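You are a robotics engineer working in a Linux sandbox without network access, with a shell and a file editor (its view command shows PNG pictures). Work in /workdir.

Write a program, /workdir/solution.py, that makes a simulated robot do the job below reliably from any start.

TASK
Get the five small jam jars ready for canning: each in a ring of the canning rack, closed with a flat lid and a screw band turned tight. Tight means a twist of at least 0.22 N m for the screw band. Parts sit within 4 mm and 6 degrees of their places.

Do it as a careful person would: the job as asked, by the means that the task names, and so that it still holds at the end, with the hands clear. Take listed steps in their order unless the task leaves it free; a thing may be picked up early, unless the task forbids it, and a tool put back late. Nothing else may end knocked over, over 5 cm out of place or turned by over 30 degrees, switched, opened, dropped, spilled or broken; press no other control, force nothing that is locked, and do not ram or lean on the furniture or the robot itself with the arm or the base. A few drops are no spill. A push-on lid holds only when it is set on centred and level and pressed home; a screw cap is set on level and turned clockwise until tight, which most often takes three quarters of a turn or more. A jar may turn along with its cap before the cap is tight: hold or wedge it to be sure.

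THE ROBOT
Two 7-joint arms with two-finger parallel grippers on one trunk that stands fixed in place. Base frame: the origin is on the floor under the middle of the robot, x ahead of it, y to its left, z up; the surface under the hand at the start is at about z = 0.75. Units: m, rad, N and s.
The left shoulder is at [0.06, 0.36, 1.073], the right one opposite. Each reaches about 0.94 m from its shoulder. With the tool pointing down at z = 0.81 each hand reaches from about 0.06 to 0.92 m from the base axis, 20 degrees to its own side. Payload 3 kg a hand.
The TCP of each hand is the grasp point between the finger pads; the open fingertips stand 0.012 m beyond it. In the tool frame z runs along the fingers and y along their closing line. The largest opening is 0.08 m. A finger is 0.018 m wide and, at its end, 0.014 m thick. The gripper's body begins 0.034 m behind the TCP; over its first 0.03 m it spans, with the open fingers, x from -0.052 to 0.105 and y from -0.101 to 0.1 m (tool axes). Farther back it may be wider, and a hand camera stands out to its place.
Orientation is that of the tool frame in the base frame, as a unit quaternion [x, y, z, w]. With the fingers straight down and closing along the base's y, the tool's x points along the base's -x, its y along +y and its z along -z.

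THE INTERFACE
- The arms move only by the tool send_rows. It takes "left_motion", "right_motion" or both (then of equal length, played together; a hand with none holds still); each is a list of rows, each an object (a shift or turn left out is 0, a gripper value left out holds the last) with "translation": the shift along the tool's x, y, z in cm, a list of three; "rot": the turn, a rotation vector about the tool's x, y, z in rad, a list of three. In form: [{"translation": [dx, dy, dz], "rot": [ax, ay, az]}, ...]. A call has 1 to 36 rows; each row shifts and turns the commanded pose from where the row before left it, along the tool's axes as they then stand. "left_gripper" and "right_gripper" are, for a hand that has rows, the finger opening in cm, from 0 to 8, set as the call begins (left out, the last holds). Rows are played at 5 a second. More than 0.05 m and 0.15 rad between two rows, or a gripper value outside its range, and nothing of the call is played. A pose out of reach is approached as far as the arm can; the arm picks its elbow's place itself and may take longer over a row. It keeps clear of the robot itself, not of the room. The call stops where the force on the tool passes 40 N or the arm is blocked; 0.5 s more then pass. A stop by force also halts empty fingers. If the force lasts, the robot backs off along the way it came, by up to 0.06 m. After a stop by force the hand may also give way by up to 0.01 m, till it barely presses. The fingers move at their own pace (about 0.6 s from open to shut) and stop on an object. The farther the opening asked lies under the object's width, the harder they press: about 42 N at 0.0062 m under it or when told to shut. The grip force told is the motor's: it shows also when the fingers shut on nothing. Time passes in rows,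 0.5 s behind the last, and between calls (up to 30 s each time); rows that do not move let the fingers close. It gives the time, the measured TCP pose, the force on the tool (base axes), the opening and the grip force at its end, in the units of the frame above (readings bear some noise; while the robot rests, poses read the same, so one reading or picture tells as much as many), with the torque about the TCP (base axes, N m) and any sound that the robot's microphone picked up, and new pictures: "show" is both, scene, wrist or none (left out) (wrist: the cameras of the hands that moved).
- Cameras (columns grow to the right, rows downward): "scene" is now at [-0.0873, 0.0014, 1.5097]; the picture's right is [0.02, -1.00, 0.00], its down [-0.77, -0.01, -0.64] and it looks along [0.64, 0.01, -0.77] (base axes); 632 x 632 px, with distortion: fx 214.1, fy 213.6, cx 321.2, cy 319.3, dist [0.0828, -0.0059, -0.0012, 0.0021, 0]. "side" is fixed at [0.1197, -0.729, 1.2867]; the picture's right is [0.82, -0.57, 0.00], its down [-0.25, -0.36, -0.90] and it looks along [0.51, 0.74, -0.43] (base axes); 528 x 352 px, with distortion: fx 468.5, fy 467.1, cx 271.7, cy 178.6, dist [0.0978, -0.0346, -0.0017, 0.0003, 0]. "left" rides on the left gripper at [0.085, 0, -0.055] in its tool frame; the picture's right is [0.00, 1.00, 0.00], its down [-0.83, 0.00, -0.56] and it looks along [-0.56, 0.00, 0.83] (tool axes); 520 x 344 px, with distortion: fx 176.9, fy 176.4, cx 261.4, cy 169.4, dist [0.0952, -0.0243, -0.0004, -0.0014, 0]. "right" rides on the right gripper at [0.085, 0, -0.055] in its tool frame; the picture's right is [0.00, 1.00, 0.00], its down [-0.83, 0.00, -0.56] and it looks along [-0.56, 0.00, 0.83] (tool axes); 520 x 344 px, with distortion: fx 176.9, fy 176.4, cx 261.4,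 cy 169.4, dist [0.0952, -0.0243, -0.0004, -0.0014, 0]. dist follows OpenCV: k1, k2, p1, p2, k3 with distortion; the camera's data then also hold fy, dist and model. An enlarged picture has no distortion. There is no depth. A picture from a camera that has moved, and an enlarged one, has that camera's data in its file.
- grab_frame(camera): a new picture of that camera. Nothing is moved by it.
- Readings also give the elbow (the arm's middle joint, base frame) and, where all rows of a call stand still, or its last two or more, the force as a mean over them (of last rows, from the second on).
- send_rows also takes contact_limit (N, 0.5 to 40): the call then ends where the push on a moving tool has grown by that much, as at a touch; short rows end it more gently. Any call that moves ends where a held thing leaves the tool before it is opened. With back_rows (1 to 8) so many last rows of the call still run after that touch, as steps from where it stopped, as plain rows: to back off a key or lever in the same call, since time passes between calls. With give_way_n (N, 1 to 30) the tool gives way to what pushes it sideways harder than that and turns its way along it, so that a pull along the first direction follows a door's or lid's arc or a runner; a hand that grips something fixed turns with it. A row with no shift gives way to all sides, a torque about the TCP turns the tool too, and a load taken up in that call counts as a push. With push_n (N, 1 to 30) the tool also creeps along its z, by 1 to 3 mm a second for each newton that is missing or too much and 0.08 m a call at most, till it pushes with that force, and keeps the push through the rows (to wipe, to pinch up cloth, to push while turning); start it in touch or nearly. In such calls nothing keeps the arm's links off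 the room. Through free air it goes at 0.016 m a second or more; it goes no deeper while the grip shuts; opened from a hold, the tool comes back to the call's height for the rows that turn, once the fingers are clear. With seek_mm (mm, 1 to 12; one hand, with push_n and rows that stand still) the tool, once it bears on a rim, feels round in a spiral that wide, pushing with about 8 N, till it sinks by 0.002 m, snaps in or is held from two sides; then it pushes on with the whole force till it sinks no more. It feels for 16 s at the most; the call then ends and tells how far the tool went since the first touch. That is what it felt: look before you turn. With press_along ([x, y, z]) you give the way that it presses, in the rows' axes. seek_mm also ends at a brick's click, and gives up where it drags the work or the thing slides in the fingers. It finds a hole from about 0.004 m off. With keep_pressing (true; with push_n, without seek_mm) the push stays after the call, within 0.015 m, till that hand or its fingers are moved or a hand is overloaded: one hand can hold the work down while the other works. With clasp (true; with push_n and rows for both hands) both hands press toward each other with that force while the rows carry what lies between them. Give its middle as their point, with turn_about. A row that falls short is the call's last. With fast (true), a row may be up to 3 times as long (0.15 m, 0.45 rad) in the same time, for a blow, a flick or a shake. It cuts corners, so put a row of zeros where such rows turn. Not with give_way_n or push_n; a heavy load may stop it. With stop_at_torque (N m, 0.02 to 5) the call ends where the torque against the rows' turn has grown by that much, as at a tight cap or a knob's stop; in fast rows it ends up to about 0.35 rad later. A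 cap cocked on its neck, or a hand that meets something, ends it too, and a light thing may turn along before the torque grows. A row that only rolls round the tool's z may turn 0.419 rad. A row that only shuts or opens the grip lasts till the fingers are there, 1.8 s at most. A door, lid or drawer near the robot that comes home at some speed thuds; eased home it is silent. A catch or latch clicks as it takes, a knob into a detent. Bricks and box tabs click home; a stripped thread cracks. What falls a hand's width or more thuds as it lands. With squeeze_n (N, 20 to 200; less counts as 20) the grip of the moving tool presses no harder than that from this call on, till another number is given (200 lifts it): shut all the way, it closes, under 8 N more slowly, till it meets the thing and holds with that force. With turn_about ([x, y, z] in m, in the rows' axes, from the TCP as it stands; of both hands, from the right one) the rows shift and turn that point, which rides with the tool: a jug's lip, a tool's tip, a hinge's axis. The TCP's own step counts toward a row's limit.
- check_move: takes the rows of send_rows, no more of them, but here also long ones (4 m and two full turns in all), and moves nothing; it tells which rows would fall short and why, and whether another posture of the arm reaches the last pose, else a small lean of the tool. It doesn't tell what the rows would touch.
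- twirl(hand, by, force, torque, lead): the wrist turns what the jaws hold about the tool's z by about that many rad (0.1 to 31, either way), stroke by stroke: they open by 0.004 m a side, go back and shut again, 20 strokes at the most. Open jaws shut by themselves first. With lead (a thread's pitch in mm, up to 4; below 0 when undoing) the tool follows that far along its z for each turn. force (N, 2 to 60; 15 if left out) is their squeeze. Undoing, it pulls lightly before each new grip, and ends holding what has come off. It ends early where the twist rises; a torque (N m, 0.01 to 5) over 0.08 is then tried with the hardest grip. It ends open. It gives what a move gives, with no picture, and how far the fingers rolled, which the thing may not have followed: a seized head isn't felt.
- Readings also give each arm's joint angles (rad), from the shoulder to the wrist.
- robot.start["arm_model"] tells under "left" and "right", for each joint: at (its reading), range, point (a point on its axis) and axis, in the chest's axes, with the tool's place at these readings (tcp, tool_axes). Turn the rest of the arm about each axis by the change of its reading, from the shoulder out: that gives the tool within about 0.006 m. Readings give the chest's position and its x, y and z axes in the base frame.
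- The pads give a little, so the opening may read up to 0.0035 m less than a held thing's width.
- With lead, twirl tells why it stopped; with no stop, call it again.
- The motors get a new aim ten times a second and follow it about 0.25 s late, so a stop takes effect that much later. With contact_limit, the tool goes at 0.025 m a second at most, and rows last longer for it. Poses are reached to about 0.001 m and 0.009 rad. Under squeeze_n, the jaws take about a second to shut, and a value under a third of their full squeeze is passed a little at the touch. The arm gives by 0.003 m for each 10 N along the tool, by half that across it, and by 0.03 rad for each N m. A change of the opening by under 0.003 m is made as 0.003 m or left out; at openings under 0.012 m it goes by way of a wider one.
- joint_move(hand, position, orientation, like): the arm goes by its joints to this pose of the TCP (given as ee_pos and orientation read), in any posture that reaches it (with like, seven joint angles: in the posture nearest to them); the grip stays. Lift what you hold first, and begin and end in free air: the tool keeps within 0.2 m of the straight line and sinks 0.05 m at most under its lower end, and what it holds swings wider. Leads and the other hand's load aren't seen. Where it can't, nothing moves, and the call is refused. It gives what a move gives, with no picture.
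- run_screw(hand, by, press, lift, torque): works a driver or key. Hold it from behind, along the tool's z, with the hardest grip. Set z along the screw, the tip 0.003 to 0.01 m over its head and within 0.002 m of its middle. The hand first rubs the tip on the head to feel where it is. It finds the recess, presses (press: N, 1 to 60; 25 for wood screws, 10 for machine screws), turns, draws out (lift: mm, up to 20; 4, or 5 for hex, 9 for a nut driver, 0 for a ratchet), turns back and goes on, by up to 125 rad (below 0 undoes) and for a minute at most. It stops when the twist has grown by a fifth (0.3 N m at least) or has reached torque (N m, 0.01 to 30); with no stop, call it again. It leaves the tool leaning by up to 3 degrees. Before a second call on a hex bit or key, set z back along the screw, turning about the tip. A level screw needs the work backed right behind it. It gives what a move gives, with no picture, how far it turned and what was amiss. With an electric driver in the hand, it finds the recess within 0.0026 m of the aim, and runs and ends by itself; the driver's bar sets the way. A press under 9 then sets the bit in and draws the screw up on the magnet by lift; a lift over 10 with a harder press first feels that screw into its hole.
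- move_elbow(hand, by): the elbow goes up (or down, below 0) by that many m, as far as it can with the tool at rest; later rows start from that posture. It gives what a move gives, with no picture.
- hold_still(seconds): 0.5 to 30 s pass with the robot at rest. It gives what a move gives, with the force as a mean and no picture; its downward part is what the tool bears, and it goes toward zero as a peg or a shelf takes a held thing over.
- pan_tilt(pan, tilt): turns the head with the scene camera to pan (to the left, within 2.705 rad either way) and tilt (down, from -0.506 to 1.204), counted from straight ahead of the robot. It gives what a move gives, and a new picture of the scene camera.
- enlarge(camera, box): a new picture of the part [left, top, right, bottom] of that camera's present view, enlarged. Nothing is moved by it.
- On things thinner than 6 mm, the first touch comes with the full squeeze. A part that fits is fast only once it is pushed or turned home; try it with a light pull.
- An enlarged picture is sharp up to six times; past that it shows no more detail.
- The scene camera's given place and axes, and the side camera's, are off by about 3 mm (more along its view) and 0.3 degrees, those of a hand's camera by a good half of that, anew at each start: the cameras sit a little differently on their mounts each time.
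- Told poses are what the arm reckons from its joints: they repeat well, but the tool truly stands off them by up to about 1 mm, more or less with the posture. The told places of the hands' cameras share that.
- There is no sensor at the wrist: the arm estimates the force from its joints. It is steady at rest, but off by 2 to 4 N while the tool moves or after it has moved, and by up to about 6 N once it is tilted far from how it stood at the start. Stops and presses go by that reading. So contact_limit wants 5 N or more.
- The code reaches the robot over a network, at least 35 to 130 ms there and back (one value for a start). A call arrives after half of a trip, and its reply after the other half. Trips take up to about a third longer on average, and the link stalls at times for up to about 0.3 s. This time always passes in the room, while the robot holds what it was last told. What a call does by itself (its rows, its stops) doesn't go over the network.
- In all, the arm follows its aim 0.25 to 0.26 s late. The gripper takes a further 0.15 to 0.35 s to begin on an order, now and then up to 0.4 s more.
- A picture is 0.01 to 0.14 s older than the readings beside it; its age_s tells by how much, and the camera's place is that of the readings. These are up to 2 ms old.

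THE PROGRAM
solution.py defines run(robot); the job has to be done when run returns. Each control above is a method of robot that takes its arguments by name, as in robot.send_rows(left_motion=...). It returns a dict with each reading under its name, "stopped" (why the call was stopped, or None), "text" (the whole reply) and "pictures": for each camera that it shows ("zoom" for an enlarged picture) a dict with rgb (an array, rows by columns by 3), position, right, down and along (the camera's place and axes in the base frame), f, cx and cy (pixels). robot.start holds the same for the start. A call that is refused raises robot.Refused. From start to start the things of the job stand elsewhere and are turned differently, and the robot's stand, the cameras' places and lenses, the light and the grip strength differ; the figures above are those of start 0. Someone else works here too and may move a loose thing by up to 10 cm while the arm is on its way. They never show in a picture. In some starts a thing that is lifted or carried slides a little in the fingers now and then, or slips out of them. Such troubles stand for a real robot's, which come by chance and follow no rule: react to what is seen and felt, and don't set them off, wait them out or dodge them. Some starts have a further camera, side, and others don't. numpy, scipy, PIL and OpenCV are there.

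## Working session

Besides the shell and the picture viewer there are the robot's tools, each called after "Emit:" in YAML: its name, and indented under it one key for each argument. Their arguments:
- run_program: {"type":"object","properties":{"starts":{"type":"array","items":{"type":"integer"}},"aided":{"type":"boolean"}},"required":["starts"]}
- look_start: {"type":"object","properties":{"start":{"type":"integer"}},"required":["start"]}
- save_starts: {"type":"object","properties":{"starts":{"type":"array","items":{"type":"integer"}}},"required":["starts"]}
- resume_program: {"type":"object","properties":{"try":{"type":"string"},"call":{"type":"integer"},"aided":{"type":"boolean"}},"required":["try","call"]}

Start 0 reads:
time_s: 0.0
left_ee_pos: [0.6475, 0.2574, 1.0197]
left_orientation: [0.0, 1.0, 0.0, 0.0]
left_contact_force: [0.0, 0.0, 0.0]
left_torque: [0.0, 0.0, 0.0]
left_gripper_width: 0.0799
left_gripper_force: 0.1
left_joint angles: [0.11, 0.194, 0.068, 1.955, -0.016, 0.995, 0.185]
left_elbow: [0.2001, 0.3388, 1.3671]
right_ee_pos: [0.6172, -0.2095, 1.0552]
right_orientation: [0.0, 1.0, 0.0, 0.0]
right_contact_force: [0.0, 0.0, 0.0]
right_torque: [0.0, 0.0, 0.0]
right_gripper_width: 0.0799
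right_gripper_force: 0.1
right_joint angles: [0.175, 0.101, 0.093, 1.983, -0.01, 1.056, 0.272]
right_elbow: [0.171, -0.333, 1.379]
chest position: [0.0001, 0.0, 1.0731]
chest axes: [[1.0, 0.0, 0.0], [0.0, 1.0, 0.0], [0.0, 0.0, 1.0]]
head pan, tilt: [0.017, 0.878]
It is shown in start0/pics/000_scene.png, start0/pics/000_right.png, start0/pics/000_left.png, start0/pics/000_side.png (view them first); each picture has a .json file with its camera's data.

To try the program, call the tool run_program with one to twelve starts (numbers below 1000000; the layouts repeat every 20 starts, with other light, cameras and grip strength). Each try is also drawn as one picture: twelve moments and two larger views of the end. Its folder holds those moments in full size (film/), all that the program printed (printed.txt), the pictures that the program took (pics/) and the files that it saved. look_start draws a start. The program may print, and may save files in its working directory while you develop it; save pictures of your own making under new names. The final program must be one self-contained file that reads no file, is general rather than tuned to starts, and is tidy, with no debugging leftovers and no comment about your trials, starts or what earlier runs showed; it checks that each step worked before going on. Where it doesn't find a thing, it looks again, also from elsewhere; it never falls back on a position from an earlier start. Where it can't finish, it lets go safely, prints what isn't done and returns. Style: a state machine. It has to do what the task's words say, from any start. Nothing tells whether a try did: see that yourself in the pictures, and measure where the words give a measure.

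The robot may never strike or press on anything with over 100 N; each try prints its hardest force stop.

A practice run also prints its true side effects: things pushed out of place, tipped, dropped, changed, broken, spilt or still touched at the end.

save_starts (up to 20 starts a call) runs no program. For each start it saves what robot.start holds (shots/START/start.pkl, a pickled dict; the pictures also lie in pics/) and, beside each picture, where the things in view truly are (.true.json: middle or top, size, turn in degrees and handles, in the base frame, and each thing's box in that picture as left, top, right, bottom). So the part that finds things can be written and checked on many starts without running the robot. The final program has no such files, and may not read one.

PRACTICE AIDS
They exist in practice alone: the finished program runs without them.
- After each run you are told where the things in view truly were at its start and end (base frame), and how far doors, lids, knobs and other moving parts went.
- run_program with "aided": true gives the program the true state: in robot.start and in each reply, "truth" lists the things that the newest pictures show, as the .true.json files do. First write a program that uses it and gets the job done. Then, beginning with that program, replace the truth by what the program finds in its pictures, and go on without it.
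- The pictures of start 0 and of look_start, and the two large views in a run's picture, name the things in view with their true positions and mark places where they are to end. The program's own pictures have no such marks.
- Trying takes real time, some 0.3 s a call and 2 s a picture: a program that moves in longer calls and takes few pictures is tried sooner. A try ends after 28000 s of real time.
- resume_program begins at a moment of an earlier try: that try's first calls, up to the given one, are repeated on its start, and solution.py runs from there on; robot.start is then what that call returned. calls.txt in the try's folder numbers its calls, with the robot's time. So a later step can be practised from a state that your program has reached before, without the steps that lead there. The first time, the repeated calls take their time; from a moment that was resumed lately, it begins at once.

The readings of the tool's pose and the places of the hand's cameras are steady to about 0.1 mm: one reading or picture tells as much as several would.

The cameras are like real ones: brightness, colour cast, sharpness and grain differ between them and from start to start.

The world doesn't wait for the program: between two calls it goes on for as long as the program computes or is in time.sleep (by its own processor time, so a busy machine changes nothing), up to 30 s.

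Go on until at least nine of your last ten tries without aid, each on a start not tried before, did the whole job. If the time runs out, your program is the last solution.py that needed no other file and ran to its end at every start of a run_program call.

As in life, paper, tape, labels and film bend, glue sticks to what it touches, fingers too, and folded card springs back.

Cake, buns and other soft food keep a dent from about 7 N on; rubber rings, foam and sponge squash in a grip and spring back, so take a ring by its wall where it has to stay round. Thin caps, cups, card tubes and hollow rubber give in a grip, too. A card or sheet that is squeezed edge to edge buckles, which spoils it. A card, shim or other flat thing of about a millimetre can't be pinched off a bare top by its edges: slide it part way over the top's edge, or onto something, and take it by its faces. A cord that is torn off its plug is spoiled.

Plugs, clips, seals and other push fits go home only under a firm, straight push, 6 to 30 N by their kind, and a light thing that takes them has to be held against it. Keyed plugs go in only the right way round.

```bash
cd /workdir; ls -laR . | head -50; cat start0/pics/*.json; nproc; free -g; python3 -c "import cv2, scipy, numpy; print(cv2.__version__, scipy.__version__, numpy.__version__)"
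```

```text
.:
total 16
drwxr-xr-x  4 agent agent 4096 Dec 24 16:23 .
drwxr-xr-x 22 root  root  4096 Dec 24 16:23 ..
drwxr-xr-x  2 agent agent 4096 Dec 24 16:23 pics
drwxr-xr-x  3 agent agent 4096 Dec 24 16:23 start0

./pics:
total 8
drwxr-xr-x 2 agent agent 4096 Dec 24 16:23 .
drwxr-xr-x 4 agent agent 4096 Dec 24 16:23 ..

./start0:
total 12
drwxr-xr-x 3 agent agent 4096 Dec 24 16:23 .
drwxr-xr-x 4 agent agent 4096 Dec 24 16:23 ..
drwxr-xr-x 2 agent agent 4096 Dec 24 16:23 pics

./start0/pics:
total 1412
drwxr-xr-x 2 agent agent   4096 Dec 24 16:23 .
drwxr-xr-x 3 agent agent   4096 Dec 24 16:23 ..
-rw-r--r-- 1 agent agent    276 Jan  1  1970 000_left.json
-rw-r--r-- 1 agent agent 278417 Jan  1  1970 000_left.png
-rw-r--r-- 1 agent agent    275 Jan  1  1970 000_right.json
-rw-r--r-- 1 agent agent 262348 Jan  1  1970 000_right.png
-rw-r--r-- 1 agent agent    276 Jan  1  1970 000_scene.json
-rw-r--r-- 1 agent agent 592980 Jan  1  1970 000_scene.png
-rw-r--r-- 1 agent agent    277 Jan  1  1970 000_side.json
-rw-r--r-- 1 agent agent 282605 Jan  1  1970 000_side.png
{"position": [0.5629, 0.258, 1.0743], "right": [0.0019, 1.0, -0.0004], "down": [0.8273, -0.0014, 0.5617], "along": [0.5617, -0.0014, -0.8273], "f": 176.9, "cx": 261.4, "cy": 169.4, "fy": 176.4, "dist": [0.0952, -0.0243, -0.0004, -0.0014, 0], "model": "radial", "age_s": 0.112}{"position": [0.5314, -0.209, 1.11], "right": [0.0025, 1.0, -0.0004], "down": [0.8269, -0.0018, 0.5624], "along": [0.5624, -0.0018, -0.8269], "f": 176.9, "cx": 261.4, "cy": 169.4, "fy": 176.4, "dist": [0.0952, -0.0243, -0.0004, -0.0014, 0], "model": "radial", "age_s": 0.104}{"position": [-0.0873, 0.0014, 1.5097], "right": [0.0181, -0.9998, 0.0], "down": [-0.7698, -0.0139, -0.6382], "along": [0.6381, 0.0115, -0.7699], "f": 214.1, "cx": 321.2,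 "cy": 319.3, "fy": 213.6, "dist": [0.0828, -0.0059, -0.0012, 0.0021, 0], "model": "radial", "age_s": 0.1}{"position": [0.1197, -0.729, 1.2867], "right": [0.8241, -0.5664, 0.0], "down": [-0.2462, -0.3582, -0.9006], "along": [0.5101, 0.7422, -0.4346], "f": 468.5, "cx": 271.7, "cy": 178.6, "fy": 467.1, "dist": [0.0978, -0.0346, -0.0017, 0.0003, 0], "model": "radial", "age_s": 0.101}2
               total        used        free      shared  buff/cache   available
Mem:               3           0           3           0           0           3
Swap:              0           0           0
4.12.0 1.16.1 2.3.5
```

View /workdir/start0/pics/000_scene.png

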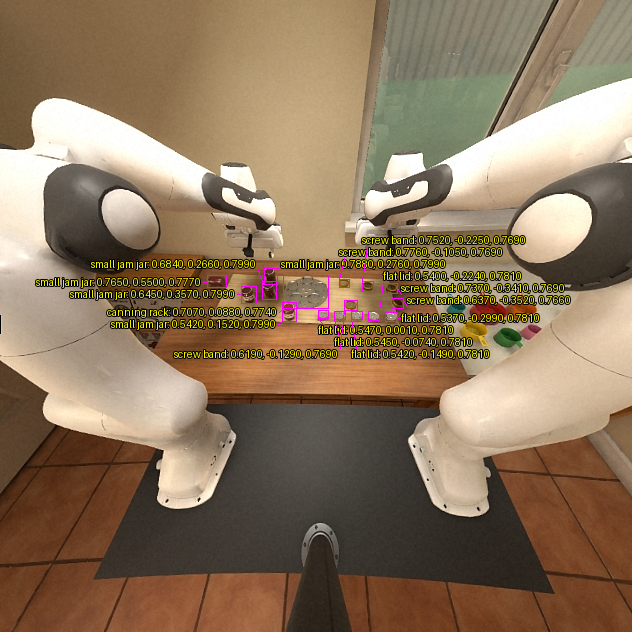

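View /workdir/start0/pics/000_right.png

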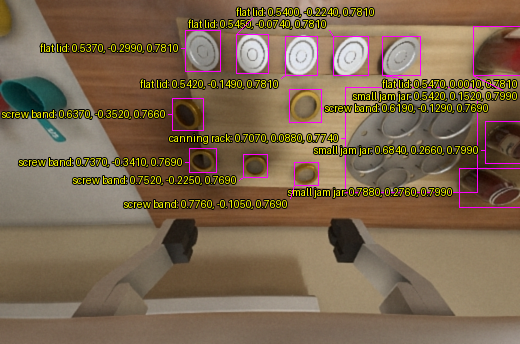

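View /workdir/start0/pics/000_left.png

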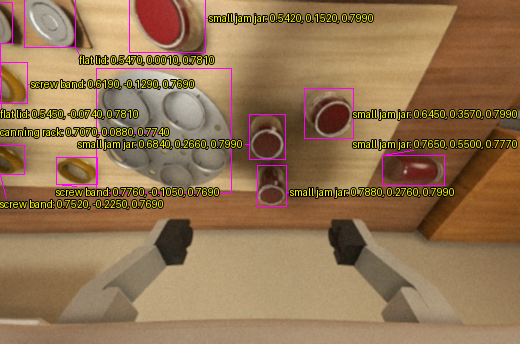

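View /workdir/start0/pics/000_side.png

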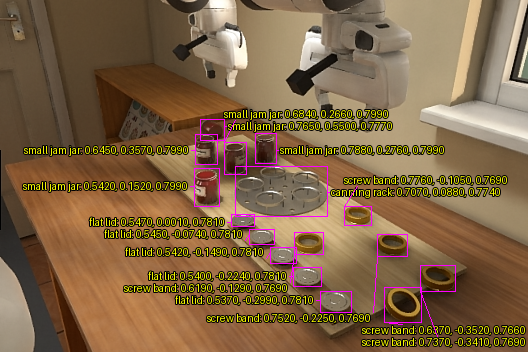

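Emit:
save_starts:
  starts: [0,1,2,3,4,5,6,7,8,9,10,11,12,13,14,15,16,17,18,19]

```text
shots/0: start.pkl, pics/000_scene.true.json, pics/000_right.true.json, pics/000_left.true.json, pics/000_side.true.json
shots/1: start.pkl, pics/000_scene.true.json, pics/000_right.true.json, pics/000_left.true.json, pics/000_side.true.json
shots/2: start.pkl, pics/000_scene.true.json, pics/000_right.true.json, pics/000_left.true.json, pics/000_side.true.json
shots/3: start.pkl, pics/000_scene.true.json, pics/000_right.true.json, pics/000_left.true.json, pics/000_side.true.json
shots/4: start.pkl, pics/000_scene.true.json, pics/000_right.true.json, pics/000_left.true.json, pics/000_side.true.json
shots/5: start.pkl, pics/000_scene.true.json, pics/000_right.true.json, pics/000_left.true.json, pics/000_side.true.json
shots/6: start.pkl, pics/000_scene.true.json, pics/000_right.true.json, pics/000_left.true.json, pics/000_side.true.json
shots/7: start.pkl, pics/000_scene.true.json, pics/000_right.true.json, pics/000_left.true.json, pics/000_side.true.json
shots/8: start.pkl, pics/000_scene.true.json, pics/000_right.true.json, pics/000_left.true.json, pics/000_side.true.json
shots/9: start.pkl, pics/000_scene.true.json, pics/000_right.true.json, pics/000_left.true.json, pics/000_side.true.json
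shots/10: start.pkl, pics/000_scene.true.json, pics/000_right.true.json, pics/000_left.true.json, pics/000_side.true.json
shots/11: start.pkl, pics/000_scene.true.json, pics/000_right.true.json, pics/000_left.true.json, pics/000_side.true.json
shots/12: start.pkl, pics/000_scene.true.json, pics/000_right.true.json, pics/000_left.true.json, pics/000_side.true.json
shots/13: start.pkl, pics/000_scene.true.json, pics/000_right.true.json, pics/000_left.true.json, pics/000_side.true.json
shots/14: start.pkl, pics/000_scene.true.json, pics/000_right.true.json, pics/000_left.true.json, pics/000_side.true.json
shots/15: start.pkl, pics/000_scene.true.json, pics/000_right.true.json, pics/000_left.true.json, pics/000_side.true.json
shots/16: start.pkl, pics/000_scene.true.json, pics/000_right.true.json, pics/000_left.true.json, pics/000_side.true.json
shots/17: start.pkl, pics/000_scene.true.json, pics/000_right.true.json, pics/000_left.true.json, pics/000_side.true.json
shots/18: start.pkl, pics/000_scene.true.json, pics/000_right.true.json, pics/000_left.true.json, pics/000_side.true.json
shots/19: start.pkl, pics/000_scene.true.json, pics/000_right.true.json, pics/000_left.true.json, pics/000_side.true.json
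```

```bash
cd /workdir; ls -la shots/0 shots/0/pics; cat shots/0/pics/000_scene.true.json; echo; python3 -c "
import pickle
s=pickle.load(open('shots/0/start.pkl','rb'))
for k,v in s.items():
    if k=='pictures':
        for c,p in v.items(): print(c,{a:(b.shape if a=='rgb' else b) for a,b in p.items()})
    else: print(k,repr(v))
"
```

```text
shots/0:
total 2784
drwxr-xr-x  3 agent agent    4096 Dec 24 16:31 .
drwxr-xr-x 22 agent agent    4096 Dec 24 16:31 ..
drwxr-xr-x  2 agent agent    4096 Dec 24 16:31 pics
-rw-r--r--  1 agent agent 2834711 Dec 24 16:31 start.pkl

shots/0/pics:
total 1404
drwxr-xr-x 2 agent agent   4096 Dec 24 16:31 .
drwxr-xr-x 3 agent agent   4096 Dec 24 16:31 ..
-rw-r--r-- 1 agent agent    276 Jan  1  1970 000_left.json
-rw-r--r-- 1 agent agent 274228 Jan  1  1970 000_left.png
-rw-r--r-- 1 agent agent   2631 Jan  1  1970 000_left.true.json
-rw-r--r-- 1 agent agent    275 Jan  1  1970 000_right.json
-rw-r--r-- 1 agent agent 248973 Jan  1  1970 000_right.png
-rw-r--r-- 1 agent agent   2720 Jan  1  1970 000_right.true.json
-rw-r--r-- 1 agent agent    276 Jan  1  1970 000_scene.json
-rw-r--r-- 1 agent agent 605124 Jan  1  1970 000_scene.png
-rw-r--r-- 1 agent agent   2793 Jan  1  1970 000_scene.true.json
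-rw-r--r-- 1 agent agent    277 Jan  1  1970 000_side.json
-rw-r--r-- 1 agent agent 264203 Jan  1  1970 000_side.png
-rw-r--r-- 1 agent agent   2793 Jan  1  1970 000_side.true.json
{"time_s": 0.0, "things": [{"name": "canning rack", "centre": [0.707, 0.088, 0.774], "size": [0.224, 0.224, 0.025], "yaw": -92.0, "tilt": 0, "foot_top_z": [0.762, 0.787], "box": [283, 275, 328, 308]}, {"name": "small jam jar", "centre": [0.788, 0.276, 0.799], "size": [0.056, 0.056, 0.074], "yaw": 178.0, "tilt": 0, "foot_top_z": [0.762, 0.836], "box": [264, 268, 277, 284]}, {"name": "flat lid", "centre": [0.547, 0.001, 0.781], "size": [0.048, 0.048, 0.004], "yaw": -92.0, "tilt": 0, "foot_top_z": [0.779, 0.783], "box": [318, 310, 328, 318]}, {"name": "small jam jar", "centre": [0.645, 0.357, 0.799], "size": [0.056, 0.056, 0.074], "yaw": -65.0, "tilt": 0, "foot_top_z": [0.762, 0.836], "box": [241, 286, 256, 303]}, {"name": "flat lid", "centre": [0.545, -0.074, 0.781], "size": [0.048, 0.048, 0.004], "yaw": -92.0, "tilt": 0, "foot_top_z": [0.779, 0.783], "box": [334, 311, 345, 319]}, {"name": "small jam jar", "centre": [0.765, 0.55, 0.777], "size": [0.056, 0.056, 0.074], "yaw": 177.0, "tilt": 90, "foot_top_z": [0.745, 0.81], "box": [207, 275, 226, 287]}, {"name": "flat lid", "centre": [0.542, -0.149, 0.781], "size": [0.048, 0.048, 0.004], "yaw": -92.0, "tilt": 0, "foot_top_z": [0.779, 0.783], "box": [351, 311, 362, 319]}, {"name": "small jam jar", "centre": [0.684, 0.266, 0.799], "size": [0.056, 0.056, 0.074], "yaw": 35.0, "tilt": 0, "foot_top_z": [0.762, 0.836], "box": [262, 281, 276, 299]}, {"name": "flat lid", "centre": [0.54, -0.224, 0.781], "size": [0.048, 0.048, 0.004], "yaw": -92.0, "tilt": 0, "foot_top_z": [0.779, 0.783], "box": [368, 311, 379, 320]}, {"name": "small jam jar", "centre": [0.542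, 0.152, 0.799], "size": [0.056, 0.056, 0.074], "yaw": -96.0, "tilt": 0, "foot_top_z": [0.762, 0.836], "box": [282, 302, 296, 321]}, {"name": "flat lid", "centre": [0.537, -0.299, 0.781], "size": [0.048, 0.048, 0.004], "yaw": -92.0, "tilt": 0, "foot_top_z": [0.779, 0.783], "box": [385, 312, 397, 321]}, {"name": "screw band", "centre": [0.776, -0.105, 0.769], "size": [0.055, 0.055, 0.015], "yaw": -92.0, "tilt": 0, "foot_top_z": [0.762, 0.777], "box": [339, 279, 349, 287]}, {"name": "screw band", "centre": [0.752, -0.225, 0.769], "size": [0.055, 0.055, 0.015], "yaw": -2.0, "tilt": 0, "foot_top_z": [0.762, 0.777], "box": [362, 281, 373, 291]}, {"name": "screw band", "centre": [0.637, -0.352, 0.766], "size": [0.055, 0.055, 0.015], "yaw": 73.0, "tilt": 19, "foot_top_z": [0.748, 0.784], "box": [391, 298, 403, 308]}, {"name": "screw band", "centre": [0.619, -0.129, 0.769], "size": [0.055, 0.055, 0.015], "yaw": -158.0, "tilt": 0, "foot_top_z": [0.762, 0.777], "box": [344, 300, 357, 310]}, {"name": "screw band", "centre": [0.737, -0.341, 0.769], "size": [0.055, 0.055, 0.015], "yaw": -113.0, "tilt": 0, "foot_top_z": [0.762, 0.777], "box": [385, 283, 397, 293]}]}
stopped None
text 'time_s: 0.0\nleft_ee_pos: [0.6475, 0.2574, 1.0197]\nleft_orientation: [0.0, 1.0, 0.0, 0.0]\nleft_contact_force: [0.0, 0.0, 0.0]\nleft_torque: [0.0, 0.0, 0.0]\nleft_gripper_width: 0.0799\nleft_gripper_force: 0.1\nleft_joint angles: [0.11, 0.194, 0.068, 1.955, -0.016, 0.995, 0.185]\nleft_elbow: [0.2001, 0.3388, 1.3671]\nright_ee_pos: [0.6172, -0.2095, 1.0552]\nright_orientation: [0.0, 1.0, 0.0, 0.0]\nright_contact_force: [0.0, 0.0, 0.0]\nright_torque: [0.0, 0.0, 0.0]\nright_gripper_width: 0.0799\nright_gripper_force: 0.1\nright_joint angles: [0.175, 0.101, 0.093, 1.983, -0.01, 1.056, 0.272]\nright_elbow: [0.171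, -0.333, 1.379]\nchest position: [0.0001, 0.0, 1.0731]\nchest axes: [[1.0, 0.0, 0.0], [0.0, 1.0, 0.0], [0.0, 0.0, 1.0]]\nhead pan, tilt: [0.017, 0.878]'
time_s 0.0
left_ee_pos [0.6475, 0.2574, 1.0197]
left_orientation [0.0, 1.0, 0.0, 0.0]
left_contact_force [0.0, 0.0, 0.0]
left_torque [0.0, 0.0, 0.0]
left_gripper_width 0.0799
left_gripper_force 0.1
left_joint angles [0.11, 0.194, 0.068, 1.955, -0.016, 0.995, 0.185]
left_elbow [0.2001, 0.3388, 1.3671]
right_ee_pos [0.6172, -0.2095, 1.0552]
right_orientation [0.0, 1.0, 0.0, 0.0]
right_contact_force [0.0, 0.0, 0.0]
right_torque [0.0, 0.0, 0.0]
right_gripper_width 0.0799
right_gripper_force 0.1
right_joint angles [0.175, 0.101, 0.093, 1.983, -0.01, 1.056, 0.272]
right_elbow [0.171, -0.333, 1.379]
chest position [0.0001, 0.0, 1.0731]
chest axes [[1.0, 0.0, 0.0], [0.0, 1.0, 0.0], [0.0, 0.0, 1.0]]
head pan, tilt [0.017, 0.878]
scene {'position': array([-8.7300e-02,  1.4000e-03,  1.5097e+00]), 'right': array([ 0.0181, -0.9998,  0.    ]), 'down': array([-0.7698, -0.0139, -0.6382]), 'along': array([ 0.6381,  0.0115, -0.7699]), 'f': 214.1, 'cx': 321.2, 'cy': 319.3, 'fy': 213.6, 'dist': array([ 0.0828, -0.0059, -0.0012,  0.0021,  0.    ]), 'model': 'radial', 'age_s': 0.1, 'rgb': (632, 632, 3)}
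right {'position': array([ 0.5314, -0.209 ,  1.11  ]), 'right': array([ 2.5e-03,  1.0e+00, -4.0e-04]), 'down': array([ 0.8269, -0.0018,  0.5624]), 'along': array([ 0.5624, -0.0018, -0.8269]), 'f': 176.9, 'cx': 261.4, 'cy': 169.4, 'fy': 176.4, 'dist': array([ 0.0952, -0.0243, -0.0004, -0.0014,  0.    ]), 'model': 'radial', 'age_s': 0.104, 'rgb': (344, 520, 3)}
left {'position': array([0.5629, 0.258 , 1.0743]), 'right': array([ 1.9e-03,  1.0e+00, -4.0e-04]), 'down': array([ 0.8273, -0.0014,  0.5617]), 'along': array([ 0.5617, -0.0014, -0.8273]), 'f': 176.9, 'cx': 261.4, 'cy': 169.4, 'fy': 176.4, 'dist': array([ 0.0952, -0.0243, -0.0004, -0.0014,  0.    ]), 'model': 'radial', 'age_s': 0.112, 'rgb': (344, 520, 3)}
side {'position': array([ 0.1197, -0.729 ,  1.2867]), 'right': array([ 0.8241, -0.5664,  0.    ]), 'down': array([-0.2462, -0.3582, -0.9006]), 'along': array([ 0.5101,  0.7422, -0.4346]), 'f': 468.5, 'cx': 271.7, 'cy': 178.6, 'fy': 467.1, 'dist': array([ 0.0978, -0.0346, -0.0017,  0.0003,  0.    ]), 'model': 'radial', 'age_s': 0.101, 'rgb': (352, 528, 3)}
arm_model {'left': {'at': [0.10908, 0.19408, 0.06789, 1.95459, -0.01623, 0.99397, 0.18466], 'range': [[-2.86234, 2.86234], [-1.72788, 1.72788], [-2.86234, 2.86234], [0.10472, 3.03687], [-2.86234, 2.86234], [-0.57596, 3.12414], [-3.64774, 2.07694]], 'point': [[0.06, 0.36, 0.0], [0.06, 0.36, 0.0], [0.1206, 0.3534, 0.3101], [0.2003, 0.339, 0.2942], [0.5611, 0.2731, 0.1537], [0.5611, 0.2731, 0.1537], [0.6475, 0.257, 0.0467]], 'axis': [[0.0, 0.0, -1.0], [0.1089, 0.9941, 0.0], [-0.1918, 0.021, -0.9812], [0.1747, 0.9845, -0.0131], [-0.8237, 0.1534, 0.5458], [0.1835, 0.983, 0.0005], [0.0005, -0.0006, 1.0]], 'slides': [False, False, False, False, False, False, False], 'tcp': [0.6475, 0.2571, -0.0533], 'tool_axes': [[-1.0,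 -0.0002, 0.0005], [-0.0002, 1.0, 0.0006], [-0.0005, 0.0006, -1.0]]}, 'right': {'at': [0.17401, 0.1014, 0.09268, 1.98357, -0.01047, 1.05645, 0.27175], 'range': [[-2.86234, 2.86234], [-1.72788, 1.72788], [-2.86234, 2.86234], [0.10472, 3.03687], [-2.86234, 2.86234], [-0.57596, 3.12414], [-3.64774, 2.07694]], 'point': [[0.06, -0.36, 0.0], [0.06, -0.36, 0.0], [0.0915, -0.3545, 0.3144], [0.1707, -0.3328, 0.3061], [0.5322, -0.2331, 0.1892], [0.5322, -0.2331, 0.1892], [0.617, -0.2094, 0.0822]], 'axis': [[0.0, 0.0, 1.0], [-0.1732, 0.9849, 0.0], [0.0997, 0.0175, 0.9949], [-0.2631, 0.9647, 0.0094], [0.839, 0.2336, -0.4914], [-0.2681, 0.9634, 0.0002], [0.0004, 0.0004, -1.0]], 'slides': [False, False, False, False, False, False, False], 'tcp': [0.617, -0.2094, -0.0178], 'tool_axes': [[-1.0, 0.0003, -0.0004], [0.0003, 1.0, 0.0004], [0.0004, 0.0004, -1.0]]}}
```

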